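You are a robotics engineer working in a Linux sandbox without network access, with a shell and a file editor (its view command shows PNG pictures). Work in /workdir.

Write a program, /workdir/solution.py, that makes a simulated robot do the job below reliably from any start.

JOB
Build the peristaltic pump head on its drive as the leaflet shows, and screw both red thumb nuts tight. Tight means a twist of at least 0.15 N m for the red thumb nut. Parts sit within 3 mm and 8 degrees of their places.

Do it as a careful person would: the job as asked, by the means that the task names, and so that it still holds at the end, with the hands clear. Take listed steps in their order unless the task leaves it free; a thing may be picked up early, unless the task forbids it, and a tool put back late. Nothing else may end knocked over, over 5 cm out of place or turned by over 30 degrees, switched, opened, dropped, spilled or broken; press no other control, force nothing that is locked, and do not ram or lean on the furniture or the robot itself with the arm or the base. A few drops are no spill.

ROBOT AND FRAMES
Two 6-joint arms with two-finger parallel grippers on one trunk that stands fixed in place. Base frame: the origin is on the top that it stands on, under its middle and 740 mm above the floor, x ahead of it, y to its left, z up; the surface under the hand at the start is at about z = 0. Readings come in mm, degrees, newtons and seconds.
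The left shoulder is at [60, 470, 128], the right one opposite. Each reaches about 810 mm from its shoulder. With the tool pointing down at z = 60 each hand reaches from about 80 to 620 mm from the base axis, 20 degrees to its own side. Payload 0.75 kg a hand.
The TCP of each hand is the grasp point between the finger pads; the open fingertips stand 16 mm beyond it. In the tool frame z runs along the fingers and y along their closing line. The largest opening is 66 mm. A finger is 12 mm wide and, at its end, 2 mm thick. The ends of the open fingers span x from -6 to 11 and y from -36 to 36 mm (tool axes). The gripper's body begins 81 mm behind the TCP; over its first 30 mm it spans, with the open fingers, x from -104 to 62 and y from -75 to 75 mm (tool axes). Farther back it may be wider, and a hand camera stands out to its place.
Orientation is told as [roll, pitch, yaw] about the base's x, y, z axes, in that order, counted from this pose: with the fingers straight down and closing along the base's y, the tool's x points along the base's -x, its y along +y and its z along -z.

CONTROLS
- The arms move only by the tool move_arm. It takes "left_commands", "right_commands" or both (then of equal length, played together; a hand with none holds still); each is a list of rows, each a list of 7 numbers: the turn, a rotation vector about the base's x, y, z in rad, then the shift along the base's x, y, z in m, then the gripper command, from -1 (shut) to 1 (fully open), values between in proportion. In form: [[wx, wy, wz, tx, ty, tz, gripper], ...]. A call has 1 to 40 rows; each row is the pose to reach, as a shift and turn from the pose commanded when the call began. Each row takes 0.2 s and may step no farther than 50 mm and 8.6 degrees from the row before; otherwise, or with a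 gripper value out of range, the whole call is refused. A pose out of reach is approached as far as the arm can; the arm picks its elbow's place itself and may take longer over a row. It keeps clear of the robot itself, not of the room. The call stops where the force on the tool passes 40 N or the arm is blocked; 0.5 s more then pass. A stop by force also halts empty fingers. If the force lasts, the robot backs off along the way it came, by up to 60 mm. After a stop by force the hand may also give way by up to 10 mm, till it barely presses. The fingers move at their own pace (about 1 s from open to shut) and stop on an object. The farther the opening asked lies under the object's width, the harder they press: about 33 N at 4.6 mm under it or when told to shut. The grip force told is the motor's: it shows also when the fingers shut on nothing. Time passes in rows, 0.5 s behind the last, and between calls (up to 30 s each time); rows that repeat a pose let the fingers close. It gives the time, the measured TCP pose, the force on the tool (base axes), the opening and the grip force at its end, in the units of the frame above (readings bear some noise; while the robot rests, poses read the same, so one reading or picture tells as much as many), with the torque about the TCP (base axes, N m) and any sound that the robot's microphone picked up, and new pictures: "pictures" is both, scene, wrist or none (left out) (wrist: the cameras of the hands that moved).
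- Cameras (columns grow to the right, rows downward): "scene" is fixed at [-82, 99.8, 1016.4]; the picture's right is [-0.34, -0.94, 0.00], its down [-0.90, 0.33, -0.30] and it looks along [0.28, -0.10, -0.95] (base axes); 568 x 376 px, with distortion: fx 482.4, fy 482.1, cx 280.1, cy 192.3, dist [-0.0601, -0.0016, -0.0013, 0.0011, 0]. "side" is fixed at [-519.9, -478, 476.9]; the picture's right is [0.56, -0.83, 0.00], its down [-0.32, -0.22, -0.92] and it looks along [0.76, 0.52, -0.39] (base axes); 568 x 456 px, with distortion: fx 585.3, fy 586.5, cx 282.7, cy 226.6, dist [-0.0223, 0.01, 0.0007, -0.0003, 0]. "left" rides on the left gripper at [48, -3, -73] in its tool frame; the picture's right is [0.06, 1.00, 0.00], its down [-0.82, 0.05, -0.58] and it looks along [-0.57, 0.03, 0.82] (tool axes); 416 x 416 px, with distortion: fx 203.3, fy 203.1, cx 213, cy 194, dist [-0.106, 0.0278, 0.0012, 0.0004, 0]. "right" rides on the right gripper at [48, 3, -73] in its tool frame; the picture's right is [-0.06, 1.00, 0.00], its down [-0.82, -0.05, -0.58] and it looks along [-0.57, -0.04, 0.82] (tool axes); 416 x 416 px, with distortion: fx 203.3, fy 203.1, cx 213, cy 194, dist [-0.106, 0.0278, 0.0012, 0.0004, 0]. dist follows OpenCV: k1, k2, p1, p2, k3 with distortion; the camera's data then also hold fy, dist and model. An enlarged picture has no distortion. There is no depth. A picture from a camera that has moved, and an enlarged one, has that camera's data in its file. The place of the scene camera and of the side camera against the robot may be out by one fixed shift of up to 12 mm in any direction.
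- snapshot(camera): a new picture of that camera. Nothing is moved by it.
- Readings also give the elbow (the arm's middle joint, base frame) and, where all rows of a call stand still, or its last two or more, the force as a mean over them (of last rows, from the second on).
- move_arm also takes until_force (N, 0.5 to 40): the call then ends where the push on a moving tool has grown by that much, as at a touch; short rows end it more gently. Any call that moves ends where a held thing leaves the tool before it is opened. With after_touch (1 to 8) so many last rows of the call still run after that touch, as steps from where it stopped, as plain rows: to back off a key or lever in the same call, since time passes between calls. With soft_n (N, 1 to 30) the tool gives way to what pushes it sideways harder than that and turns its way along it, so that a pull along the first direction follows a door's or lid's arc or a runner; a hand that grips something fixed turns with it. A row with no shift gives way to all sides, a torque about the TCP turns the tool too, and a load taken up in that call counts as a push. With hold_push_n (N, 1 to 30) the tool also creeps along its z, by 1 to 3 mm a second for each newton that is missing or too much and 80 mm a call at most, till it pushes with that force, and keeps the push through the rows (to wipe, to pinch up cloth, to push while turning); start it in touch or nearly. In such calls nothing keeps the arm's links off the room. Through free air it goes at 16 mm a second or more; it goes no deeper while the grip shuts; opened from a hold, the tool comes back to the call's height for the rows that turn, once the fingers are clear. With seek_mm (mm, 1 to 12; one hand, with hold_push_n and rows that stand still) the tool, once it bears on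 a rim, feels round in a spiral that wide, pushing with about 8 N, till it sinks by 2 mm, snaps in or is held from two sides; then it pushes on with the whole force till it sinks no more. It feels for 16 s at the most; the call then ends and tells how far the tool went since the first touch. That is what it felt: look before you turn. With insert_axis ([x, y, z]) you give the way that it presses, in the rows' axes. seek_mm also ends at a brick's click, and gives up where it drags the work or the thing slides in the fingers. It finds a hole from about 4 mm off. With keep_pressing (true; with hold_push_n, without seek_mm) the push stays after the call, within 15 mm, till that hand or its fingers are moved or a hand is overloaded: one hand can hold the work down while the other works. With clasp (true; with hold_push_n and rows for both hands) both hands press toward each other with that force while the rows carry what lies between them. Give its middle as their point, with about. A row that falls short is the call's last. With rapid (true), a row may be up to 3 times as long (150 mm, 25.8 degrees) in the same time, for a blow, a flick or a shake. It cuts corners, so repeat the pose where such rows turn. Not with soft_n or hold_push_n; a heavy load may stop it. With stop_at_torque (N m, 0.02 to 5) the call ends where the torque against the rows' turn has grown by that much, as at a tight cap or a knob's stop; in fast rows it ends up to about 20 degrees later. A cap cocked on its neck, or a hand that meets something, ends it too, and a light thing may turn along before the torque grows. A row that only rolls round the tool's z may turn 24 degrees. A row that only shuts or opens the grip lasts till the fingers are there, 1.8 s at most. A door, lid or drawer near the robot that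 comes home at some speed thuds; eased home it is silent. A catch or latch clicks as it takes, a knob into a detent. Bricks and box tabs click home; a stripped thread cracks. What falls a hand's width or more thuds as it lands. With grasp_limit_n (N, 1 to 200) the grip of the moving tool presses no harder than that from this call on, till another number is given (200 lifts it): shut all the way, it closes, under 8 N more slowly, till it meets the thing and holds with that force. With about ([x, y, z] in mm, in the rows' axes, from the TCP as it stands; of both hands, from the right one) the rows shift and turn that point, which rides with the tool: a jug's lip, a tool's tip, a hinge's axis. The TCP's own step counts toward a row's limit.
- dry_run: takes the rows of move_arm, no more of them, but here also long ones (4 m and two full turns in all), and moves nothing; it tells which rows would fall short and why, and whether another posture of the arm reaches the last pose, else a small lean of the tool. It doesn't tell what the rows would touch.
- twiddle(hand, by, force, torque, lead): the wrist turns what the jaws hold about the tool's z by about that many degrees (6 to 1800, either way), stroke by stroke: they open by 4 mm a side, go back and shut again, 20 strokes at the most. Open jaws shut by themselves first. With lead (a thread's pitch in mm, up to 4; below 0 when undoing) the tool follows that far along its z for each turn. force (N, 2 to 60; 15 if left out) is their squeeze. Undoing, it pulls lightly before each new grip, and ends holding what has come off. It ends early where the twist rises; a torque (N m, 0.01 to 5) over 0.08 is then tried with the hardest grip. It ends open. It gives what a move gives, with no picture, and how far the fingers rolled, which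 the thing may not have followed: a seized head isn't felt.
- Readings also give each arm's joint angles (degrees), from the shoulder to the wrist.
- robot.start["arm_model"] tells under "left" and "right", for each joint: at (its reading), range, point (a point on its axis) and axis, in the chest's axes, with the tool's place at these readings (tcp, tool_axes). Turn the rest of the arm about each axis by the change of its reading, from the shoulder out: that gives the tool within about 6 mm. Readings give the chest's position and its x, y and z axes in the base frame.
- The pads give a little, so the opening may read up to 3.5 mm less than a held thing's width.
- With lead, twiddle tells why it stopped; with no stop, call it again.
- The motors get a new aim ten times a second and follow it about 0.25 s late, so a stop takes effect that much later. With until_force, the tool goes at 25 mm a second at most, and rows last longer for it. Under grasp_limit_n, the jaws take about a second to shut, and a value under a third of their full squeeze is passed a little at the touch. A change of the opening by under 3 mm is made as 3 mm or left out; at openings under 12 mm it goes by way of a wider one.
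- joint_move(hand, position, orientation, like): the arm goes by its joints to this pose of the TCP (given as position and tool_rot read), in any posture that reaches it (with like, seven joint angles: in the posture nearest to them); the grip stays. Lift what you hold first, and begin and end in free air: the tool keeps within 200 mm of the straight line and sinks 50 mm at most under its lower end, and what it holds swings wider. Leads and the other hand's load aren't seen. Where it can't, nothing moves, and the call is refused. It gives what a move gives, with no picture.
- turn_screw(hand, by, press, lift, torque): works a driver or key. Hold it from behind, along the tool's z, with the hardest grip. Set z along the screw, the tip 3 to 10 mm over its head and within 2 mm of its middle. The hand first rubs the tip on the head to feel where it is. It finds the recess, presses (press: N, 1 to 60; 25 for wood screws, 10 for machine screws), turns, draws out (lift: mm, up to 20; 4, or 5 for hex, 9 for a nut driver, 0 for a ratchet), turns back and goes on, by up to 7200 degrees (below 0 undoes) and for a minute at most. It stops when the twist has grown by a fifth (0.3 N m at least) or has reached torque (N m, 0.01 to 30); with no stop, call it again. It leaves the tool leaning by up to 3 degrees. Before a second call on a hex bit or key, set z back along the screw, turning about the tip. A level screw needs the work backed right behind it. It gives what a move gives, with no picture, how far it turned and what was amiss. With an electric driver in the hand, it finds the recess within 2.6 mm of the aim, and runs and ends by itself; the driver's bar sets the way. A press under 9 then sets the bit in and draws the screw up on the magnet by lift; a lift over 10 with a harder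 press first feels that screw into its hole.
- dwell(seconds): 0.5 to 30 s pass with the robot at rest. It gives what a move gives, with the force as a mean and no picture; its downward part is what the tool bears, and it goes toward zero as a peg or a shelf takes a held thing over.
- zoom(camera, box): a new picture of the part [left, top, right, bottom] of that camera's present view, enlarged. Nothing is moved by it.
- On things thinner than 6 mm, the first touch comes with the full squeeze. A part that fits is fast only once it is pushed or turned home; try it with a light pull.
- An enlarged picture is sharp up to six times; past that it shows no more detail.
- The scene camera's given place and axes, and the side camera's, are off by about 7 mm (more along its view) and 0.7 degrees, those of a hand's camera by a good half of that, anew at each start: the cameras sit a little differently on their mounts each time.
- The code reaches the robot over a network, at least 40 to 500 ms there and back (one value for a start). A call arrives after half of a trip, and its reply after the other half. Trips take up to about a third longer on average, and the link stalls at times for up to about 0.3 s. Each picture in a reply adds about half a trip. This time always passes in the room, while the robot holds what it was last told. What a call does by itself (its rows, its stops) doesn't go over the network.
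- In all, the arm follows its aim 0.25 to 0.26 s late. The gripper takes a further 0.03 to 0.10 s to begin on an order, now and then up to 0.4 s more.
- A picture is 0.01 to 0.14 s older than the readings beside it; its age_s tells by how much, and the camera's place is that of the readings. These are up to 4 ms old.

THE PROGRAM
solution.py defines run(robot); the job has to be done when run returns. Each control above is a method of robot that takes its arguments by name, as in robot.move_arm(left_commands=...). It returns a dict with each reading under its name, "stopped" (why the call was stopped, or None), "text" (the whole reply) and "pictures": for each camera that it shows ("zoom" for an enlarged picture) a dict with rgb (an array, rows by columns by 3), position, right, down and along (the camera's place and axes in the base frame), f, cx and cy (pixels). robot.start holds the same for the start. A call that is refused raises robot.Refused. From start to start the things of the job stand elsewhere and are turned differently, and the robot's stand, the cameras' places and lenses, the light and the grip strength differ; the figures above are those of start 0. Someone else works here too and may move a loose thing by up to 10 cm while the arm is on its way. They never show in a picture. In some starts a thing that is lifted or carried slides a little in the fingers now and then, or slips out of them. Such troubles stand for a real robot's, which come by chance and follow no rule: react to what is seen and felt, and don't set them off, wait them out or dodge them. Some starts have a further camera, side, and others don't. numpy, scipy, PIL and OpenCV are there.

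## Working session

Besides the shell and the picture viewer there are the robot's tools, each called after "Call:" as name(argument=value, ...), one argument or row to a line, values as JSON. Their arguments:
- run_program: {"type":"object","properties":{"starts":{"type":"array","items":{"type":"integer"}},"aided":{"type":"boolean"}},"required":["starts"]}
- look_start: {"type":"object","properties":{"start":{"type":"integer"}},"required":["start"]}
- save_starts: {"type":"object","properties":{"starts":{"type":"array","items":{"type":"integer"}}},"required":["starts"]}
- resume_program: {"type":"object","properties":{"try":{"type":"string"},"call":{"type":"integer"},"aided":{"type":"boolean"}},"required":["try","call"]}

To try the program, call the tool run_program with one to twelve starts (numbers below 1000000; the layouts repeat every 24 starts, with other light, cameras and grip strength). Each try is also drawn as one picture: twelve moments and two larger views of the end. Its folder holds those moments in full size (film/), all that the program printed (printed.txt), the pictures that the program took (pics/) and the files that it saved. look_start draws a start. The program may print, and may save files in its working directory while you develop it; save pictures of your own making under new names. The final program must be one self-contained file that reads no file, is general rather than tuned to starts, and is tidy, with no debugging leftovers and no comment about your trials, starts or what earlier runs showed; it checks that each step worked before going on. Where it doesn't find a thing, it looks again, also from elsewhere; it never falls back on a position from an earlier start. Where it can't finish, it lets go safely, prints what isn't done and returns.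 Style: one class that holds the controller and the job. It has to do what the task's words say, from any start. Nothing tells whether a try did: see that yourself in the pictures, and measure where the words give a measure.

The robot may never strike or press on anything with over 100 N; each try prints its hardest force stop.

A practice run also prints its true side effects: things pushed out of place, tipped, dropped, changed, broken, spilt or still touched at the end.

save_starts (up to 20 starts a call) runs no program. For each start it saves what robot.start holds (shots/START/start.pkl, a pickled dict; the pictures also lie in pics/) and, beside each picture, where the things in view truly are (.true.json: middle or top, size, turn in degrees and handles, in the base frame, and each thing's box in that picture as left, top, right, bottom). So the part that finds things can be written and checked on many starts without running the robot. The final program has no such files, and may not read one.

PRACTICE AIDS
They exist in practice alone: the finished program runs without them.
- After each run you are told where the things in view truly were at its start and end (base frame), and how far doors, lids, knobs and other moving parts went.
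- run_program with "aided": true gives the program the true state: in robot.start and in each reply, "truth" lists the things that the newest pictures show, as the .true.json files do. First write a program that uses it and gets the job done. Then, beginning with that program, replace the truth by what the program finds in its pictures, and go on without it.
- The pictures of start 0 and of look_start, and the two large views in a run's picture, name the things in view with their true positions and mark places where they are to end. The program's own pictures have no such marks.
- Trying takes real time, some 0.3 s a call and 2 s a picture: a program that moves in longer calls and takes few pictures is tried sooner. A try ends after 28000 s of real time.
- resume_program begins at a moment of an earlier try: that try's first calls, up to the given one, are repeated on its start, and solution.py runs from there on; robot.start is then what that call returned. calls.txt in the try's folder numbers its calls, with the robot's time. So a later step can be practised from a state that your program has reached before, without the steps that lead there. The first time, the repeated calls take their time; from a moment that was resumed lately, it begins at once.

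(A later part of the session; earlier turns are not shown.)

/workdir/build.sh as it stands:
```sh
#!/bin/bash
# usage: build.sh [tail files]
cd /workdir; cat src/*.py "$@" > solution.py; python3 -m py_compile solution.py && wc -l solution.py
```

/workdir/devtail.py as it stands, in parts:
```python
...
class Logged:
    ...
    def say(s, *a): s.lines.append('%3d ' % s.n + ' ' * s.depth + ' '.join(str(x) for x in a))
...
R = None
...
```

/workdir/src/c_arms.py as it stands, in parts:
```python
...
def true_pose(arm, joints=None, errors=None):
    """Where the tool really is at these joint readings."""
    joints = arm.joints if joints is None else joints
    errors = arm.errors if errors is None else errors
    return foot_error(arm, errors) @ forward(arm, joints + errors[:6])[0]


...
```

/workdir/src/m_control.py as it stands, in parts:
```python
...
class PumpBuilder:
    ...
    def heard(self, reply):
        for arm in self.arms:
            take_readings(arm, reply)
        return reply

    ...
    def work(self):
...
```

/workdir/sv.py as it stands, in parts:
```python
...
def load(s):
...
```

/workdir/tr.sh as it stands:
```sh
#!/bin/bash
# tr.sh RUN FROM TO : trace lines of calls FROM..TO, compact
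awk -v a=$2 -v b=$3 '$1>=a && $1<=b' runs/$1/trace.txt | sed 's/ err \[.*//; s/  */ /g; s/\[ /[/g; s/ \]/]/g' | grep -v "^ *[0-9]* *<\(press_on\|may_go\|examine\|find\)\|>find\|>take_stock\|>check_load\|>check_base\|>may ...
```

View /workdir/runs/035_start222/film.png

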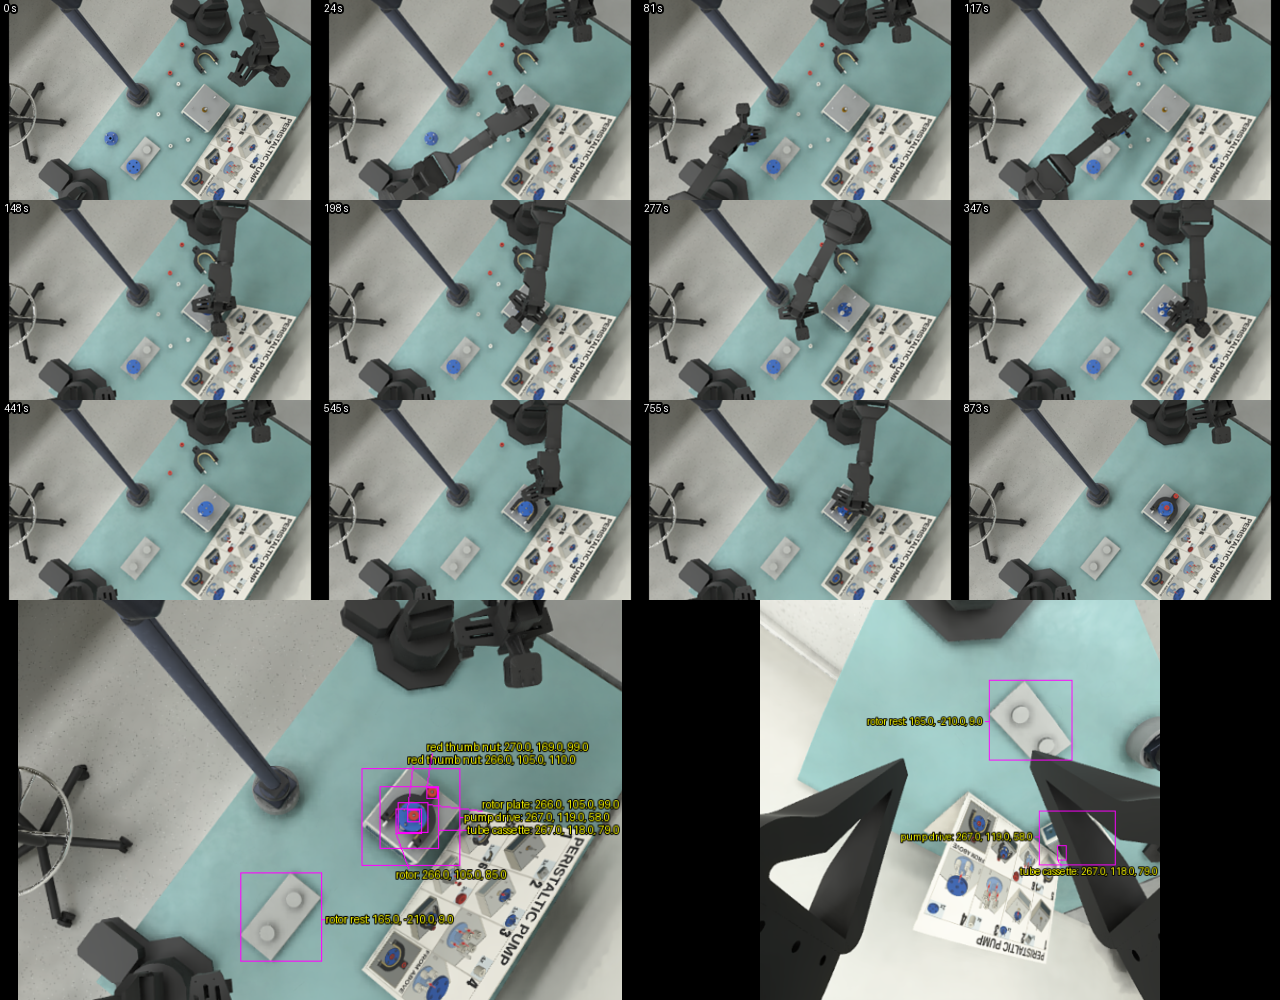

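```bash
cd /workdir && ./tr.sh 033_start226 31 39 220; grep -l "slipped out" runs/*/trace.txt runs/*/printed.txt 2>/dev/null; grep -h "left the" runs/*/trace.txt | cut -c1-200 | head; for r in 222 216 228; do echo == $r; n=$(grep '<insert False' runs/035_start$r/trace.txt | awk '{print $1}'); ./tr.sh 035_start$r $((n-12)) $((n+8)) 150 | grep -v "settle\|press_on"; done
```

```text
 32 >settle R [240.7 -344.6 59.5] 1.0
 33 mv 3 went [7.3 -0.9 -20.2] off [0.3 0.7 1.2 -0. -0. -0.] F [-1.4 1.1 4.2] w 32.9 j30 M-0.12 
 33 >press_on R [249.3 -345.3 37.2] 14
 34 mv 7 went [9.2 -1.1 -23.2] off [0.8 0.3 0.3 0. 0. -0.] F [-0.8 0.8 4.] w 32.9 j32 M-0.07 14 
 34 >settle R [249.3 -345.3 37.2] 1.5
 35 mv 1 went [-0. -0.3 -0.3] off [-0. -0.3 -0.3 0.1 -0.1 -0.1] F [-1.1 1. 5.1] w 19.9 j32 M-0.09 
 36 >let_go R 10.0
 37 mv 1 went [-0. 0. -0.] off [-0. 0. -0. -0.1 -0.1 -0.] F [-0.6 0. 0.8] w 32.9 j26 M-0.03 
 38 mv 1 went [-0.6 -1.1 8.5] off [-0.6 -1.1 -1.5 -0.2 0.2 -0.1] F [1.2 0.8 -5.2] w 32.9 j25 M0.07 
 38 <let_go rotor[257.2 -348.2 39.]
 38 PRINT the rotor has slipped out of the hand
 38 >inspect R rotor[257.2 -348.2 39.] drive[213.9 13.2 0.] [[0. 0. 69.2]]
 38 >forget rotor[257.2 -348.2 39.]
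 38 <inspect False
 38 >fetch rotor [[213.9 13.2 69.2]]
 38 >face [251.5 -347.6 0.] 240
 38 >go_over R [190.8 -386.4 0.] 240.0 32.6
 38 >travel R [190.8 -386.4 240.] 66.0
 39 mv 5 went [-58.7 -40.2 164.5] off [-1.1 -0.4 -0.2 -0. -0. 0.3] F [0.8 1.9 -3.2] w 66.1 j-3 M0.01 
 39 <face R
runs/033_start226/trace.txt
runs/014_start1/printed.txt
runs/033_start226/printed.txt
  8 turn t 494.7 tool [223.3  41.  131.9] j6 72.9 w 0.0 F [-0.7  1.6 -1.3] Mz -0.01 g 24.1 stopped in row 4 (left hand): the held thing left the tool; the commanded pose is now the measured one 
 60 mv 2 went [ 5.6 -4.7  2.4] off [ 5.7 -4.6  2.4 -1.5 -0.9  3.4] F [-1.4 -1.3 -1.4] w 0.0 14 0.1 w 15 (left hand): the held thing left the tool; the comma
 96    mv 2 went [13.9  4.9  1.5] off [14.   5.   2.5 -0.6 -1.7 34.7] F [-2.   4.5 -2.4] w 0.0 j-116 M-0.03 0.1 w 14 (left hand): the held thing left the tool; the comma
525      mv 1 went [ 4.1 -1.1  0.8] off [ 4.1 -1.2  0.8 -0.4 -0.4 -0.4] F [ 0.9 -1.9  1.3] w 0.0 j115 M0.00 w 2 (left hand): the held thing left the tool; the comman
549      mv 1 went [11.5  1.8  0.1] off [11.5  1.7  0.1 -0.3 -1.2  0.2] F [ 1.3 -1.7  2.4] w 0.0 j82 M0.00 w 2 (left hand): the held thing left the tool; the comman
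== 222
208 mv 1 went [0.6 -0.2 0.8] off [0.4 -1. -2. -0.4 -0.1 0.1] F [-2.3 -8.5 -2.4] w 56.8 j-133 M0.04 
209 mv 1 went [-0.6 0.7 0.2] off [-0.2 -0.3 -1.8 -0.2 -0. 0.] F [-1.8 -3.8 -1.8] w 56.8 j-133 M0.01 
210 fit plate 0.97/207 at [0.1 -0. 16.7] yaw -45.1 tilt 149.7 d [0. -0. -0. 0. -0.1 0.]
211 fit drive 0.67/299 at [268.3 102. -1.8] yaw -4.3 tilt 0.6 d [0.1 -0.1 -0.4 0.6 0.1 0.]
212 fit rotor 0.00/0 at [268.9 101.6 67.8] yaw -7.5 tilt 0.5 d [0. 0. 0. -0. -0. 0.]
213 mv 1 went [1. -0.4 0.4] off [0.3 0.4 -1.1 -0.1 0.1 0.] F [2.8 12.8 0.7] w 56.8 j-133 M-0.04 
214 fit plate 0.96/205 at [0.1 -0. 16.7] yaw -45.0 tilt 149.8 d [-0. 0. 0. 0. 0.1 -0.]
215 fit drive 0.69/304 at [268.4 102.1 -1.8] yaw -4.3 tilt 0.6 d [0.1 0.1 0. 0. 0. -0.]
216 fit rotor 0.00/0 at [269. 101.6 67.8] yaw -7.6 tilt 0.5 d [0. 0. 0. -0. 0. -0.]
216 <line_up [262.6 96.3 107.9]
216 >insert R [262.6 96.3 107.9]
217 mv 3 went [0.7 -0.5 -4.4] off [0.9 0. 4.5 0.3 -0.2 -0.2] F [3.1 11.1 3.5] w 56.8 j-132 M-0.06 18 
218 mv 2 went [-0.5 0.2 -0.2] off [0.4 0.2 4.2 0.1 -0.2 0.5] F [-2.6 -12.9 5.1] w 56.8 j-132 M0.05 18 
219 mv 2 went [-0.1 0.1 0.] off [0.3 0.3 4.2 0.3 -0.2 -0.1] F [-2.4 -3.3 10.1] w 56.8 j-132 M-0.07 18 
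220 mv 2 went [-0. -0.1 -0.1] off [0.2 0.2 4.2 0.3 -0.3 -0.1] F [-3.6 -11.2 6.3] w 56.8 j-132 M0.03 18 
220 <insert False
221 mv 2 went [-0.4 0.2 4.6] off [-0.2 0.4 -5.2 -0.2 0.2 -0.1] F [-1.4 -7.3 -2.8] w 56.8 j-132 M0.02 
221 >line_up R rotor[269. 101.6 67.8] [0. 0. 25.7] 25.0
222 fit plate 0.95/203 at [0. -0. 16.6] yaw -45.2 tilt 149.2 d [-0. -0. -0.1 -0.1 -0.5 0.]
223 fit drive 0.75/335 at [268.2 102. -1.8] yaw -4.2 tilt 0.7 d [-0.2 -0.1 -0. 0.1 0. 0.1]
224 fit rotor 0.00/0 at [268.8 101.5 67.8] yaw -7.5 tilt 0.6 d [0. 0. 0. -0. -0. -0.]
225 fit plate 0.95/203 at [0. -0. 16.6] yaw -45.1 tilt 149.3 d [-0. -0. -0. 0. 0.1 -0.]
226 fit drive 0.76/335 at [268. 101.8 -2.2] yaw -4.2 tilt 0.7 d [-0.2 -0.2 -0.4 -0. 0.1 0.]
227 fit rotor 0.00/0 at [268.7 101.3 67.4] yaw -7.5 tilt 0.6 d [0. 0. 0. -0. -0. -0.]
228 mv 1 went [-0.7 -0.1 -1.5] off [-0.6 0.5 -2.3 -0.2 0.1 0.1] F [2.6 10.6 -0.1] w 56.8 j-133 M-0.02 
== 216
 44 fit rotor 0.93/311 at [2.3 -0.1 27.9] yaw 170.5 tilt 179.5 d [0. -0. -0. 0. 0. 0.]
 45 fit drive 0.80/258 at [183.9 44.5 -0.8] yaw 132.5 tilt 0.5 d [-0. -0.2 -1.2 -0. 0.2 -0.]
 46 fit rotor 0.93/314 at [2.3 -0.1 28.] yaw 172.1 tilt 179.5 d [0. 0. 0. -0. 0. 0.]
 47 fit drive 0.79/258 at [184.3 43.9 -2.2] yaw 132.5 tilt 0.4 d [0.5 -0.5 -1.4 -0.1 0.1 -0.]
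 47 <line_up [186.1 43.2 95.]
 47 >insert R [186.1 43.2 95.]
 48 mv 3 went [0.2 -0.7 -7.2] off [-0.2 -0.5 3. 0.3 -0.1 -0.1] F [2.6 10.3 2.1] w 19.6 j77 M0.01 18 
 49 mv 1 went [0.5 0.2 -4.5] off [0.3 -0.2 -1.5 -0. 0.1 0.3] F [-3.1 -12.3 -3.3] w 19.6 j77 M-0.03 18 
 50 mv 4 went [-0.8 0.2 -12.1] off [-0.5 -0. 0.8 -0. -0.1 0.2] F [0.9 1.5 2.1] w 19.6 j77 M-0.01 18 
 51 mv 3 went [0.2 0.9 -8.3] off [-0.2 0.8 1.6 0.2 -0.1 -0.1] F [0.3 1.7 2.8] w 19.6 j77 M0.01 18 
 52 mv 1 went [-0. -0.4 -1.2] off [-0.2 0.4 0.4 0.1 -0.1 -0.1] F [-0.9 -1.8 1.8] w 19.6 j77 M-0.04 18 
 53 mv 5 went [0.3 0.4 -15.2] off [0. 0.9 3.2 0.2 -0.1 0.3] F [1.6 6.9 15.7] w 19.6 j77 M-0.04 18 
 54 mv 1 went [0. 0.1 0.] off [0. 1. 3.2 0.2 -0. 0.1] F [0.6 7.6 13.8] w 19.6 j77 M0.00 18 
 55 mv 1 went [0.1 -0.1 0.] off [0.1 0.9 3.2 0.4 -0.1 0.] F [1.8 9.8 15.7] w 19.6 j77 M0.01 18 
 56 mv 1 went [-0.1 -0.2 0.] off [0.1 0.7 3.3 0.7 -0.2 0.] F [1.6 10.9 16.5] w 19.6 j77 M0.01 18 
 56 <insert False
 57 mv 9 went [-0.4 -2.5 39.9] off [-0.4 -1.8 -12.3 -0.7 0.3 -0.1] F [-0.7 -1.8 -2.1] w 19.6 j77 M0.04 
 57 >line_up R drive[184.3 43.9 -2.2] [0. 0. 69.2] 50.5
 58 fit rotor 0.92/308 at [2.3 -0.2 27.9] yaw 119.9 tilt 179.2 d [0. -0.1 -0.1 0.4 0. 0.2]
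 59 fit drive 0.80/256 at [183.8 44.5 -0.3] yaw 132.4 tilt 0.2 d [-0.5 0.5 1.9 -0.2 0. -0.1]
 60 mv 2 went [-0.1 1. 10.8] off [-0.1 -1.6 0.7 -0.6 0.2 0.1] F [-1.3 -6.6 -3.6] w 19.6 j77 M0.02 
 61 mv 1 went [-0.3 0.1 0.2] off [-0.4 -1.6 0.9 -0.4 0.1 -0.3] F [1.2 1.9 0.2] w 19.6 j77 M0.01 
 62 mv 1 went [0.2 1.6 0.2] off [-0.2 -0. 1.1 0. 0.1 -0.1] F [1.3 3.4 2.3] w 19.6 j77 M0.02 
 63 fit rotor 0.93/312 at [2.3 -0.2 27.9] yaw 118.8 tilt 179.2 d [-0. -0. -0. 0. -0. 0.]
 64 fit drive 0.81/256 at [183.7 44.5 0.3] yaw 132.5 tilt 0.6 d [-0.1 0. 0.6 0.4 -0.2 0.1]
 64 <line_up [185.3 43.4 97.4]
 64 >insert R [185.3 43.4 97.4]
== 228
114 fit drive 0.65/279 at [188.1 -64. -0.8] yaw -11.0 tilt 0.2 d [0. -0.3 0. 0. -0. 0.]
115 fit rotor 0.82/289 at [188.1 -63.8 68.] yaw -13.0 tilt 0.4 d [0.4 -0.4 -0.3 -0.1 0. 0.]
116 mv 1 went [1.4 -0.9 0.8] off [0.8 0.1 1.9 -0.3 -0.2 -0.2] F [1.9 -8.6 1.8] w 14.7 j-150 M0.02 
117 mv 1 went [-0.3 -0.4 -0.5] off [0.6 -0.3 1.4 -0.3 -0.1 -0.2] F [0.9 -0.3 2.3] w 14.7 j-150 M-0.03 
118 mv 1 went [-0.5 0.7 -3.7] off [0. 0.3 -2.2 0.2 0. -0.1] F [-0.4 2.4 1.9] w 14.7 j-150 M0.00 
119 mv 1 went [0.2 0.2 0.7] off [0.2 0.6 -1.4 0.3 0.1 0.2] F [-0.9 8. -3.6] w 14.7 j-151 M0.00 
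120 mv 1 went [-0.4 -0.4 0.5] off [-0.2 0.2 -1. 0.1 0.1 -0.1] F [-1. 1.5 -3.5] w 14.7 j-150 M0.02 
120 <line_up [193.3 -40.6 95.4]
120 >insert L [193.3 -40.6 95.4]
121 mv 3 went [0.1 -1.9 -5.6] off [-0.1 -1.8 3.4 -0.3 -0.2 -0.1] F [1.5 -1.7 14.] w 14.7 j-150 M-0.01 18 
122 mv 1 went [0.1 0.2 -0.2] off [-0. -1.6 3.2 -0.3 -0.2 -0.1] F [-0.6 1. 10.3] w 14.7 j-150 M0.00 18 
123 mv 1 went [-0.1 0.9 -0.4] off [-0.1 -0.7 2.8 -0.3 -0.2 -0.] F [0.9 -4.8 15.7] w 14.7 j-150 M0.02 18 
124 mv 1 went [0.1 0.5 -0.4] off [-0. -0.2 2.4 -0.3 -0. -0.1] F [-0.1 -0.1 8.1] w 14.7 j-150 M0.01 18 
125 mv 6 went [-0.1 -0.2 -6.1] off [-0.1 -0.4 17.3 -1.4 -0.3 0.2] F [-1.4 3.4 1.2] w 14.5 j-150 M-0.01 18 w 7 (left hand): the force on the tool chang
126 mv 5 went [-0. -0. -0.2] off [-0.1 -0.4 17.2 -1.5 -0.3 -0.] F [-0.6 -0.9 4.5] w 14.5 j-150 M-0.02 18 w 6 (left hand): the force on the tool change
126 <insert False
127 mv 3 went [-1.9 -0.5 11.8] off [-2.1 -0.9 -6.1 0.1 0.2 0.] F [-1.3 6.2 -4.5] w 14.5 j-151 M0.04 
127 >line_up L rotor[188.1 -63.8 68.] [0. 21. 6.] 30.0
128 fit held roller 0.73/55 at [0.3 0.1 19.6] yaw 162.1 tilt 165.1 d [2.4 -0. -2. -0.1 -2.3 -0.2]
128 fit held roller* 0.97/61 at [-2. 0.1 17.7] yaw 163.3 tilt 156.3 d [0.1 -0.1 -3.8 -0.1 -11.1 -0.3]
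129 fit drive 0.65/276 at [188.2 -64.2 -0.6] yaw -11.1 tilt 0.4 d [0.1 -0.2 0.2 -0.1 -0.1 -0.]
130 fit rotor 0.28/98 at [188.2 -63.6 68.] yaw -10.8 tilt 0.4 d [0.2 0.2 -0.2 0.2 -0. 2.3]
131 mv 2 went [4.7 4.4 -3.6] off [2.2 0.9 -1.3 0.7 -0.2 -0.1] F [3.2 -10.8 -0.4] w 14.5 j-143 M-0.01 
132 mv 1 went [-2. -0.1 -0.8] off [0.2 0.9 -2.2 0.2 0.4 -0.1] F [2.6 -8.2 -0.7] w 14.5 j-143 M-0.04 
133 mv 1 went [0. 0. 1.3] off [0.2 0.9 -0.8 0.1 -0.2 -0.2] F [3.7 -9.5 0.2] w 14.5 j-143 M-0.03 
134 mv 1 went [-0.1 -1.7 1.9] off [0.2 -0.9 1.1 -0.4 0. 0.3] F [3.1 -8.7 -0.2] w 14.5 j-143 M-0.05 
```

```bash
cd /workdir && export OMP_NUM_THREADS=1 && cat > q9.py <<'EOF'
import re,glob,sys,pickle,collections
for d in sorted(glob.glob('runs/0[23]*_start*')):
    if int(d[5:8])<int(sys.argv[1]): continue
    try: L=open(d+'/trace.txt').read().split('\n')
    except: continue
    out=[]; last=None
    for i,l in enumerate(L):
        if '>check_load' in l:
            j=i+1; f=None
            while j<len(L) and ' fit ' in L[j] and '>' not in L[j]: f=L[j] if f is None or '*' not in L[j] else f; j+=1
            if not f: continue
            m=re.search(r'^ *(\d+) +fit ([a-z ]+)\*? ([\d.]+)/.* d \[([^\]]*)\]',f); v=[float(x) for x in m[4].split()]
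            first='line_up' not in ''.join(x for x in L[max(0,i-25):i] if '>line_up' in x or '<line_up' in x)[-400:]
            if max(map(abs,v[:3]))>2.2 or max(map(abs,v[3:]))>5: out.append('%s:%s%s(%s|%.0f)'%(m[1],m[2][-6:],'^' if first else '',max(v[:3],key=abs),max(v[3:],key=abs)))
        if '>forget' in l and 'fit' in L[i-1]: out.append('GONE%s:%s'%(l.split()[0],re.search(r'forget (\w+)',l)[1]))
    print(d[5:],*out)
EOF
python3 q9.py 29 | cut -c1-260
python3 - <<'EOF'
import pickle,glob,re,collections
C=collections.Counter()
for d in sorted(glob.glob('/workdir/runs/03[35]_start*'))[:18]:
    for e in pickle.load(open(d+'/log.pkl','rb')):
        r=e.get('r')
        if r:
            for k in r:
                if 'sound' in k or 'hear' in k: C[(k,str(r[k])[:60])]+=1
print(C)
EOF
```

```text
029_start146 GONE357:nut
029_start148 189:roller^(-2.5|0)
029_start154 GONE28:plate GONE222:cassette GONE225:cassette GONE228:cassette GONE231:cassette GONE234:cassette GONE237:cassette GONE240:cassette GONE243:cassette GONE246:cassette GONE249:cassette GONE252:cassette GONE255:cassette GONE258:cassette GONE261:casse
030_start173 GONE26:rotor
030_start176
030_start182 100:roller^(-2.4|0)
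030_start190 GONE104:roller GONE165:roller GONE268:cassette 281:ssette^(-2.9|0) 283:ssette(-3.4|2)
031_start173
032_start193
032_start207
032_start211 GONE168:roller GONE172:roller GONE181:roller GONE187:roller GONE193:roller GONE199:roller GONE205:roller GONE211:roller GONE217:roller GONE223:roller GONE229:roller GONE235:roller GONE241:roller GONE247:roller GONE253:roller GONE259:roller GONE265
032_start212
032_start215
033_start219
033_start221 173:roller(-1.5|-6)
033_start224 GONE26:rotor
033_start226 220:ssette(2.8|-2)
033_start235
033_start239 GONE169:roller
034_start219
035_start216
035_start222 GONE99:roller
035_start223 188:plate(3.6|-4)
035_start225 GONE70:roller
035_start227 GONE59:roller GONE156:roller 175:roller^(2.4|4)
035_start228 128:roller(2.4|-2) GONE248:cassette
035_start229
035_start232 GONE58:roller
035_start233 GONE250:nut
035_start234 149:roller(-2.5|-1)
035_start237
035_start243
Counter()
```

```bash
cd /workdir && python3 - <<'EOF'
import pickle,glob,re,collections
C=collections.Counter(); K=collections.Counter()
for d in sorted(glob.glob('/workdir/runs/03[235]_start*')):
    for e in pickle.load(open(d+'/log.pkl','rb')):
        r=e.get('r')
        if r:
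            K.update(r.keys())
            for m in re.findall(r'[^\n]*(?:sound|heard|click|thud|crack)[^\n]*',r.get('text','')): C[(d[-8:],m[:80])]+=1
            if d.endswith('226') and e.get('n')==36: print(r['text'][:900])
print(C); print(list(K))
EOF
```

```text
t: 73.6
left_position: [200.2, 364.2, 298.9]
left_tool_rot: [0.4, 0.0, -45.4]
left_ft_force: [-1.3, -0.3, 0.3]
left_moment: [0.02, -0.04, 0.02]
left_gripper_width: 66.1
left_grip_force: 0.1
left_joint angles: [37.5, -32.7, 0.0, 106.1, -0.4, 106.6, -8.0]
left_elbow: [-29.2, 538.0, 413.1]
right_position: [248.9, -347.1, 67.1]
right_tool_rot: [-15.4, -14.5, 40.1]
right_ft_force: [0.6, -0.7, -0.9]
right_moment: [0.19, -0.08, 0.03]
right_gripper_width: 0.0
right_grip_force: 19.6
right_joint angles: [48.3, -24.0, 0.0, 149.2, -24.6, 45.5, 26.1]
right_elbow: [15.1, -521.0, 425.8]
right joints allow a turn about the tool's z of: [150.0, -200.0]
chest position: [-0.2, -0.1, 128.1]
chest axes: [[1.0, 0.0, 0.0], [0.0, 1.0, 0.0], [0.0, 0.0, 1.0]]
stopped in row 5 (right hand): the held thing left the tool; the commanded pose is now the measured one
Counter()
['stopped', 'text', 't', 'left_position', 'left_tool_rot', 'left_ft_force', 'left_moment', 'left_gripper_width', 'left_grip_force', 'left_joint angles', 'left_elbow', 'right_position', 'right_tool_rot', 'right_ft_force', 'right_moment', 'right_gripper_width', 'right_grip_force', 'right_joint angles', 'right_elbow', 'chest position', 'chest axes', 'pictures', 'arm_model', 'left_mean force', 'right_mean force', "right joints allow a turn about the tool's z of", "left joints allow a turn about the tool's z of", '1.86 times; it has an f, cx and cy of its own', 'taken', '2.98 times; it has an f, cx and cy of its own', '1.88 times; it has an f, cx and cy of its own', '1.71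 times; it has an f, cx and cy of its own', '3.04 times; it has an f, cx and cy of its own', '1.91 times; it has an f, cx and cy of its own', '1.99 times; it has an f, cx and cy of its own', 'every row is in reach', '2.08 times; it has an f, cx and cy of its own', '2.09 times; it has an f, cx and cy of its own', '1.80 times; it has an f, cx and cy of its own', '1.64 times; it has an f, cx and cy of its own', '2.61 times; it has an f, cx and cy of its own', '2.96 times; it has an f, cx and cy of its own', '4.08 times; it has an f, cx and cy of its own', '4.03 times; it has an f, cx and cy of its own', '1.42 times; it has an f, cx and cy of its own', '2.71 times; it has an f, cx and cy of its own', '1.32 times; it has an f, cx and cy of its own', '2.52 times; it has an f, cx and cy of its own', '5.06 times; it has an f, cx and cy of its own', '4.06 times; it has an f, cx and cy of its own', '4.02 times; it has an f, cx and cy of its own', '1.51 times; it has an f, cx and cy of its own', '2.68 times; it has an f, cx and cy of its own', '4.04 times; it has an f, cx and cy of its own', '1.33 times; it has an f, cx and cy of its own', '2.31 times; it has an f, cx and cy of its own', '2.30 times; it has an f, cx and cy of its own', '4.76 times; it has an f, cx and cy of its own', '3.99 times; it has an f, cx and cy of its own', '1.58 times; it has an f, cx and cy of its own', '3.12 times; it has an f, cx and cy of its own', '3.98 times; it has an f, cx and cy of its own', '1.50 times; it has an f, cx and cy of its own', '2.94 times; it has an f, cx and cy of its own', '4.81 times; it has an f, cx and cy of its own', '3.00 times; it has an f, cx and cy of its own', '4.00 times; it has an f, cx and cy of its own', '1.37 times; it has an f, cx and cy of its own', '2.54 times; it has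 an f, cx and cy of its own', '1.25 times; it has an f, cx and cy of its own', '2.28 times; it has an f, cx and cy of its own', '2.29 times; it has an f, cx and cy of its own', '4.70 times; it has an f, cx and cy of its own', '2.58 times; it has an f, cx and cy of its own', '2.26 times; it has an f, cx and cy of its own', '2.24 times; it has an f, cx and cy of its own', '1.49 times; it has an f, cx and cy of its own', '2.25 times; it has an f, cx and cy of its own', '1.41 times; it has an f, cx and cy of its own', '2.85 times; it has an f, cx and cy of its own', '2.88 times; it has an f, cx and cy of its own', '1.40 times; it has an f, cx and cy of its own', '1.78 times; it has an f, cx and cy of its own', '1.77 times; it has an f, cx and cy of its own', '3.19 times; it has an f, cx and cy of its own', '4.37 times; it has an f, cx and cy of its own', '4.38 times; it has an f, cx and cy of its own', '1.79 times; it has an f, cx and cy of its own', '4.19 times; it has an f, cx and cy of its own', '4.65 times; it has an f, cx and cy of its own', '3.65 times; it has an f, cx and cy of its own', '3.73 times; it has an f, cx and cy of its own', '3.86 times; it has an f, cx and cy of its own', '3.88 times; it has an f, cx and cy of its own', '3.67 times; it has an f, cx and cy of its own', '3.80 times; it has an f, cx and cy of its own', '1.82 times; it has an f, cx and cy of its own', '4.40 times; it has an f, cx and cy of its own', '3.21 times; it has an f, cx and cy of its own', '4.39 times; it has an f, cx and cy of its own', '1.66 times; it has an f, cx and cy of its own', 'stopped in row 3 (left hand)', '3.94 times; it has an f, cx and cy of its own', '1.73 times; it has an f, cx and cy of its own', '4.53 times; it has an f, cx and cy of its own', '3.92 times; it has an f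, cx and cy of its own', '3.83 times; it has an f, cx and cy of its own', '3.81 times; it has an f, cx and cy of its own', '3.64 times; it has an f, cx and cy of its own', '3.70 times; it has an f, cx and cy of its own', '1.67 times; it has an f, cx and cy of its own', '4.47 times; it has an f, cx and cy of its own', '1.85 times; it has an f, cx and cy of its own', '2.99 times; it has an f, cx and cy of its own', '1.98 times; it has an f, cx and cy of its own', '3.09 times; it has an f, cx and cy of its own', '2.18 times; it has an f, cx and cy of its own', '2.34 times; it has an f, cx and cy of its own', '2.33 times; it has an f, cx and cy of its own', '1.63 times; it has an f, cx and cy of its own', '2.90 times; it has an f, cx and cy of its own', '3.27 times; it has an f, cx and cy of its own', '4.58 times; it has an f, cx and cy of its own', '4.55 times; it has an f, cx and cy of its own', '3.41 times; it has an f, cx and cy of its own', '1.75 times; it has an f, cx and cy of its own', '3.24 times; it has an f, cx and cy of its own', '5.20 times; it has an f, cx and cy of its own', '3.30 times; it has an f, cx and cy of its own', '4.52 times; it has an f, cx and cy of its own', '1.52 times; it has an f, cx and cy of its own', '2.77 times; it has an f, cx and cy of its own', '1.43 times; it has an f, cx and cy of its own', '5.15 times; it has an f, cx and cy of its own', '3.29 times; it has an f, cx and cy of its own', '4.56 times; it has an f, cx and cy of its own', '3.40 times; it has an f, cx and cy of its own', '4.51 times; it has an f, cx and cy of its own', '3.23 times; it has an f, cx and cy of its own', '4.42 times; it has an f, cx and cy of its own', '4.41 times; it has an f, cx and cy of its own', '1.55 times; it has an f, cx and cy of its own', '2.92 times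; it has an f, cx and cy of its own', '1.46 times; it has an f, cx and cy of its own', '2.72 times; it has an f, cx and cy of its own', '5.27 times; it has an f, cx and cy of its own', '3.25 times; it has an f, cx and cy of its own', '3.08 times; it has an f, cx and cy of its own', '1.45 times; it has an f, cx and cy of its own', '1.83 times; it has an f, cx and cy of its own', '3.26 times; it has an f, cx and cy of its own', '4.54 times; it has an f, cx and cy of its own', '1.92 times; it has an f, cx and cy of its own', '4.57 times; it has an f, cx and cy of its own', '4.32 times; it has an f, cx and cy of its own', '1.34 times; it has an f, cx and cy of its own', '4.74 times; it has an f, cx and cy of its own', '3.79 times; it has an f, cx and cy of its own', '4.07 times; it has an f, cx and cy of its own', '3.33 times; it has an f, cx and cy of its own', '1.65 times; it has an f, cx and cy of its own', '1.76 times; it has an f, cx and cy of its own', '4.69 times; it has an f, cx and cy of its own', '4.13 times; it has an f, cx and cy of its own', '4.14 times; it has an f, cx and cy of its own', '4.61 times; it has an f, cx and cy of its own', '3.32 times; it has an f, cx and cy of its own', '2.64 times; it has an f, cx and cy of its own', '1.97 times; it has an f, cx and cy of its own', '2.07 times; it has an f, cx and cy of its own', '2.14 times; it has an f, cx and cy of its own', '2.12 times; it has an f, cx and cy of its own', '3.13 times; it has an f, cx and cy of its own', '4.20 times; it has an f, cx and cy of its own', '4.18 times; it has an f, cx and cy of its own', '3.20 times; it has an f, cx and cy of its own', '1.56 times; it has an f, cx and cy of its own', '3.06 times; it has an f, cx and cy of its own', '4.88 times; it has an f, cx and cy of its own',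 '3.16 times; it has an f, cx and cy of its own', '4.46 times; it has an f, cx and cy of its own', '4.50 times; it has an f, cx and cy of its own', '4.49 times; it has an f, cx and cy of its own', '3.22 times; it has an f, cx and cy of its own', '5.12 times; it has an f, cx and cy of its own', '2.76 times; it has an f, cx and cy of its own', '1.54 times; it has an f, cx and cy of its own', '2.82 times; it has an f, cx and cy of its own', '5.45 times; it has an f, cx and cy of its own', '3.01 times; it has an f, cx and cy of its own', '4.43 times; it has an f, cx and cy of its own', '4.34 times; it has an f, cx and cy of its own', 'stops so far', 'stopped in row 8 (left hand)', 'stopped in row 6 (left hand)', '4.23 times; it has an f, cx and cy of its own', 'right hand out of reach, approached as far as the arm can', '4.67 times; it has an f, cx and cy of its own', '4.68 times; it has an f, cx and cy of its own', '4.72 times; it has an f, cx and cy of its own', '4.63 times; it has an f, cx and cy of its own', '4.71 times; it has an f, cx and cy of its own', '4.66 times; it has an f, cx and cy of its own', '1.84 times; it has an f, cx and cy of its own', '1.94 times; it has an f, cx and cy of its own', '1.87 times; it has an f, cx and cy of its own', '2.74 times; it has an f, cx and cy of its own', '1.90 times; it has an f, cx and cy of its own', '2.67 times; it has an f, cx and cy of its own', '2.06 times; it has an f, cx and cy of its own', '2.03 times; it has an f, cx and cy of its own', 'stopped in row 6 (right hand)', 'stopped in row 2 (right hand)', '2.43 times; it has an f, cx and cy of its own', '2.15 times; it has an f, cx and cy of its own', '2.16 times; it has an f, cx and cy of its own', '1.69 times; it has an f, cx and cy of its own', '2.75 times; it has an f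, cx and cy of its own', '2.89 times; it has an f, cx and cy of its own', '4.01 times; it has an f, cx and cy of its own', '1.38 times; it has an f, cx and cy of its own', '4.94 times; it has an f, cx and cy of its own', '3.93 times; it has an f, cx and cy of its own', '1.48 times; it has an f, cx and cy of its own', '2.63 times; it has an f, cx and cy of its own', '2.50 times; it has an f, cx and cy of its own', '4.86 times; it has an f, cx and cy of its own', 'stopped in row 1 (right hand)', '4.21 times; it has an f, cx and cy of its own', '4.17 times; it has an f, cx and cy of its own', '4.16 times; it has an f, cx and cy of its own', '1.29 times; it has an f, cx and cy of its own', '2.38 times; it has an f, cx and cy of its own', '4.87 times; it has an f, cx and cy of its own', '3.95 times; it has an f, cx and cy of its own', '4.22 times; it has an f, cx and cy of its own', '4.27 times; it has an f, cx and cy of its own', '4.28 times; it has an f, cx and cy of its own', '3.14 times; it has an f, cx and cy of its own', '3.07 times; it has an f, cx and cy of its own', '4.90 times; it has an f, cx and cy of its own', '2.86 times; it has an f, cx and cy of its own', '2.21 times; it has an f, cx and cy of its own', '2.60 times; it has an f, cx and cy of its own', '0.90 times; it has an f, cx and cy of its own', '1.07 times; it has an f, cx and cy of its own', '0.99 times; it has an f, cx and cy of its own', '0.95 times; it has an f, cx and cy of its own', 'stopped in row 4 (left hand)', '1.57 times; it has an f, cx and cy of its own', '4.35 times; it has an f, cx and cy of its own', '3.90 times; it has an f, cx and cy of its own', '3.68 times; it has an f, cx and cy of its own', '1.61 times; it has an f, cx and cy of its own', '4.44 times; it has an f, cx and cy of its own',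 '4.09 times; it has an f, cx and cy of its own', '4.05 times; it has an f, cx and cy of its own', 'stopped in row 5 (right hand)', '3.97 times; it has an f, cx and cy of its own', '4.82 times; it has an f, cx and cy of its own', '4.12 times; it has an f, cx and cy of its own', '1.72 times; it has an f, cx and cy of its own', '1.23 times; it has an f, cx and cy of its own', '3.52 times; it has an f, cx and cy of its own', '3.59 times; it has an f, cx and cy of its own', '3.45 times; it has an f, cx and cy of its own', '4.45 times; it has an f, cx and cy of its own', '1.47 times; it has an f, cx and cy of its own', '3.44 times; it has an f, cx and cy of its own', '1.95 times; it has an f, cx and cy of its own', '2.40 times; it has an f, cx and cy of its own', '2.81 times; it has an f, cx and cy of its own', '1.53 times; it has an f, cx and cy of its own', '2.97 times; it has an f, cx and cy of its own', '1.44 times; it has an f, cx and cy of its own', '2.80 times; it has an f, cx and cy of its own', '5.44 times; it has an f, cx and cy of its own', '2.53 times; it has an f, cx and cy of its own', '5.18 times; it has an f, cx and cy of its own', '3.10 times; it has an f, cx and cy of its own', '5.32 times; it has an f, cx and cy of its own', '3.34 times; it has an f, cx and cy of its own', '3.43 times; it has an f, cx and cy of its own', '5.16 times; it has an f, cx and cy of its own', '2.55 times; it has an f, cx and cy of its own', '3.31 times; it has an f, cx and cy of its own', '4.96 times; it has an f, cx and cy of its own', '4.98 times; it has an f, cx and cy of its own', '1.70 times; it has an f, cx and cy of its own', '1.62 times; it has an f, cx and cy of its own', '1.68 times; it has an f, cx and cy of its own', 'stopped in row 2 (left hand)', '4.31 times; it has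 an f, cx and cy of its own', '5.04 times; it has an f, cx and cy of its own', '3.03 times; it has an f, cx and cy of its own', '2.20 times; it has an f, cx and cy of its own', '2.37 times; it has an f, cx and cy of its own', '1.74 times; it has an f, cx and cy of its own', '4.62 times; it has an f, cx and cy of its own', '3.46 times; it has an f, cx and cy of its own', '5.22 times; it has an f, cx and cy of its own', '3.35 times; it has an f, cx and cy of its own', '4.64 times; it has an f, cx and cy of its own', '4.60 times; it has an f, cx and cy of its own', '5.08 times; it has an f, cx and cy of its own', '2.83 times; it has an f, cx and cy of its own', '5.46 times; it has an f, cx and cy of its own', '3.36 times; it has an f, cx and cy of its own', '2.65 times; it has an f, cx and cy of its own', '5.33 times; it has an f, cx and cy of its own', '2.59 times; it has an f, cx and cy of its own', '1.16 times; it has an f, cx and cy of its own', '1.12 times; it has an f, cx and cy of its own', '4.99 times; it has an f, cx and cy of its own', 'left hand would fall short', '3.82 times; it has an f, cx and cy of its own', '3.61 times; it has an f, cx and cy of its own', '3.37 times; it has an f, cx and cy of its own', '2.49 times; it has an f, cx and cy of its own', '2.01 times; it has an f, cx and cy of its own', '2.46 times; it has an f, cx and cy of its own', '1.81 times; it has an f, cx and cy of its own', '4.10 times; it has an f, cx and cy of its own', '1.36 times; it has an f, cx and cy of its own', '3.17 times; it has an f, cx and cy of its own', '3.15 times; it has an f, cx and cy of its own', '4.80 times; it has an f, cx and cy of its own', '2.51 times; it has an f, cx and cy of its own', '4.97 times; it has an f, cx and cy of its own', '2.35 times; it has an f,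 cx and cy of its own', '1.89 times; it has an f, cx and cy of its own', '4.48 times; it has an f, cx and cy of its own', '1.31 times; it has an f, cx and cy of its own', '1.60 times; it has an f, cx and cy of its own', '3.96 times; it has an f, cx and cy of its own', '2.47 times; it has an f, cx and cy of its own', '2.45 times; it has an f, cx and cy of its own', '3.54 times; it has an f, cx and cy of its own', '4.85 times; it has an f, cx and cy of its own', '2.95 times; it has an f, cx and cy of its own', '5.59 times; it has an f, cx and cy of its own', '3.42 times; it has an f, cx and cy of its own', '3.55 times; it has an f, cx and cy of its own', '4.83 times; it has an f, cx and cy of its own', '3.38 times; it has an f, cx and cy of its own', '5.35 times; it has an f, cx and cy of its own', '4.84 times; it has an f, cx and cy of its own', '3.57 times; it has an f, cx and cy of its own', '5.39 times; it has an f, cx and cy of its own', '4.73 times; it has an f, cx and cy of its own', '1.39 times; it has an f, cx and cy of its own', '2.42 times; it has an f, cx and cy of its own', '4.95 times; it has an f, cx and cy of its own', '2.41 times; it has an f, cx and cy of its own', '2.73 times; it has an f, cx and cy of its own', '1.03 times; it has an f, cx and cy of its own', '1.24 times; it has an f, cx and cy of its own', '1.21 times; it has an f, cx and cy of its own', '3.89 times; it has an f, cx and cy of its own', '2.93 times; it has an f, cx and cy of its own', '2.11 times; it has an f, cx and cy of its own', '2.10 times; it has an f, cx and cy of its own', '2.57 times; it has an f, cx and cy of its own', '5.05 times; it has an f, cx and cy of its own', '4.15 times; it has an f, cx and cy of its own', '1.35 times; it has an f, cx and cy of its own', '1.28 times;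 it has an f, cx and cy of its own', '2.36 times; it has an f, cx and cy of its own', '1.59 times; it has an f, cx and cy of its own', '0.98 times; it has an f, cx and cy of its own', '1.27 times; it has an f, cx and cy of its own', '1.18 times; it has an f, cx and cy of its own', '4.24 times; it has an f, cx and cy of its own', '4.26 times; it has an f, cx and cy of its own', '3.71 times; it has an f, cx and cy of its own', '3.72 times; it has an f, cx and cy of its own', '3.63 times; it has an f, cx and cy of its own', '3.78 times; it has an f, cx and cy of its own', '4.33 times; it has an f, cx and cy of its own', '3.87 times; it has an f, cx and cy of its own', '3.62 times; it has an f, cx and cy of its own', '2.69 times; it has an f, cx and cy of its own', '4.77 times; it has an f, cx and cy of its own', '3.50 times; it has an f, cx and cy of its own', '5.37 times; it has an f, cx and cy of its own', '3.18 times; it has an f, cx and cy of its own', '5.64 times; it has an f, cx and cy of its own', '5.40 times; it has an f, cx and cy of its own', '5.76 times; it has an f, cx and cy of its own', '1.09 times; it has an f, cx and cy of its own', '0.91 times; it has an f, cx and cy of its own', '4.11 times; it has an f, cx and cy of its own', '5.52 times; it has an f, cx and cy of its own', '5.01 times; it has an f, cx and cy of its own', '4.92 times; it has an f, cx and cy of its own', '2.48 times; it has an f, cx and cy of its own', '1.93 times; it has an f, cx and cy of its own', '2.39 times; it has an f, cx and cy of its own', '3.05 times; it has an f, cx and cy of its own', '1.26 times; it has an f, cx and cy of its own', '3.11 times; it has an f, cx and cy of its own', '4.29 times; it has an f, cx and cy of its own', '4.30 times; it has an f, cx and cy of its own',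 '3.76 times; it has an f, cx and cy of its own', '3.74 times; it has an f, cx and cy of its own', '3.47 times; it has an f, cx and cy of its own', '3.53 times; it has an f, cx and cy of its own', '3.49 times; it has an f, cx and cy of its own', '2.00 times; it has an f, cx and cy of its own', '2.17 times; it has an f, cx and cy of its own', '2.62 times; it has an f, cx and cy of its own', '1.20 times; it has an f, cx and cy of its own', '1.06 times; it has an f, cx and cy of its own', '2.44 times; it has an f, cx and cy of its own', '1.05 times; it has an f, cx and cy of its own', '4.79 times; it has an f, cx and cy of its own', '4.25 times; it has an f, cx and cy of its own', '3.91 times; it has an f, cx and cy of its own', '2.27 times; it has an f, cx and cy of its own', 'stopped in row 7 (right hand)', '4.36 times; it has an f, cx and cy of its own', '4.89 times; it has an f, cx and cy of its own', '2.91 times; it has an f, cx and cy of its own', '2.70 times; it has an f, cx and cy of its own', '5.24 times; it has an f, cx and cy of its own', '1.19 times; it has an f, cx and cy of its own', '3.69 times; it has an f, cx and cy of its own', '3.66 times; it has an f, cx and cy of its own', '5.00 times; it has an f, cx and cy of its own', '5.14 times; it has an f, cx and cy of its own', '1.01 times; it has an f, cx and cy of its own', '1.22 times; it has an f, cx and cy of its own', '4.59 times; it has an f, cx and cy of its own', '1.96 times; it has an f, cx and cy of its own', '2.05 times; it has an f, cx and cy of its own', '2.13 times; it has an f, cx and cy of its own', '5.48 times; it has an f, cx and cy of its own', '5.10 times; it has an f, cx and cy of its own', 'stopped in row 3 (right hand)', '5.60 times; it has an f, cx and cy of its own', '4.75 times; it has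 an f, cx and cy of its own', '3.02 times; it has an f, cx and cy of its own', '2.78 times; it has an f, cx and cy of its own', '2.04 times; it has an f, cx and cy of its own', '5.19 times; it has an f, cx and cy of its own', '2.32 times; it has an f, cx and cy of its own', '1.13 times; it has an f, cx and cy of its own', 'stopped in row 7 (left hand)', '4.91 times; it has an f, cx and cy of its own', '0.92 times; it has an f, cx and cy of its own', '1.14 times; it has an f, cx and cy of its own', '1.15 times; it has an f, cx and cy of its own', '3.58 times; it has an f, cx and cy of its own', '3.39 times; it has an f, cx and cy of its own', '3.77 times; it has an f, cx and cy of its own', '2.22 times; it has an f, cx and cy of its own', 'stopped in row 8 (right hand)', '5.36 times; it has an f, cx and cy of its own', '1.30 times; it has an f, cx and cy of its own', '3.84 times; it has an f, cx and cy of its own', '5.03 times; it has an f, cx and cy of its own', 'left hand out of reach, approached as far as the arm can', '1.11 times; it has an f, cx and cy of its own', '2.23 times; it has an f, cx and cy of its own', '0.97 times; it has an f, cx and cy of its own', '4.78 times; it has an f, cx and cy of its own', '2.79 times; it has an f, cx and cy of its own', '2.02 times; it has an f, cx and cy of its own', '5.23 times; it has an f, cx and cy of its own', '2.66 times; it has an f, cx and cy of its own', '3.85 times; it has an f, cx and cy of its own', '5.26 times; it has an f, cx and cy of its own', '3.28 times; it has an f, cx and cy of its own', '1.02 times; it has an f, cx and cy of its own']
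```

```bash
cd /workdir
cat > t_drop.py <<'EOF'
P_DROP = 0.45
def dev(B):
    rng = np.random.default_rng(int(abs(R.start['left_position'][0] * 10 + R.start['right_position'][1] * 1000 + R.start['pictures']['scene']['rgb'].sum() % 9973)))
    st, plan = PumpBuilder.steer, {}
    def steer(self, arm, stations, opening=None, hold=1, **o):
        if arm.load and not arm.asked and opening != arm.load.opening:
            p = plan.setdefault(self.done, dict(left=int(rng.random() < 0.65) if rng.random() < P_DROP else -1))
            p['left'] -= 1
            if p['left'] == -1:
                k = max(1, int(len(stations) * rng.uniform(0.1, 1))) if len(stations) > 4 else len(stations)
                st(self, arm, stations[:k], opening, 0)
                R.say('PRINT DROP', arm.load.kind, (true_pose(arm) @ arm.load.in_tool)[:3, 3])
                g = 2 * (arm.load.width + 5) / 66 - 1
                R.move_arm(**{arm.name + '_commands': [[0] * 6 + [g]] * 3})
                self.heard(R.move_arm(**{arm.name + '_commands': [[0] * 6 + [-1]] * 2}))
                return st(self, arm, [arm.joints])
        return st(self, arm, stations, opening, hold, **o)
    PumpBuilder.steer = steer
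    B.work(); import builtins; builtins.print('done', B.done)
EOF
./build.sh devtail.py t_drop.py
```

```text
2028 solution.py
```

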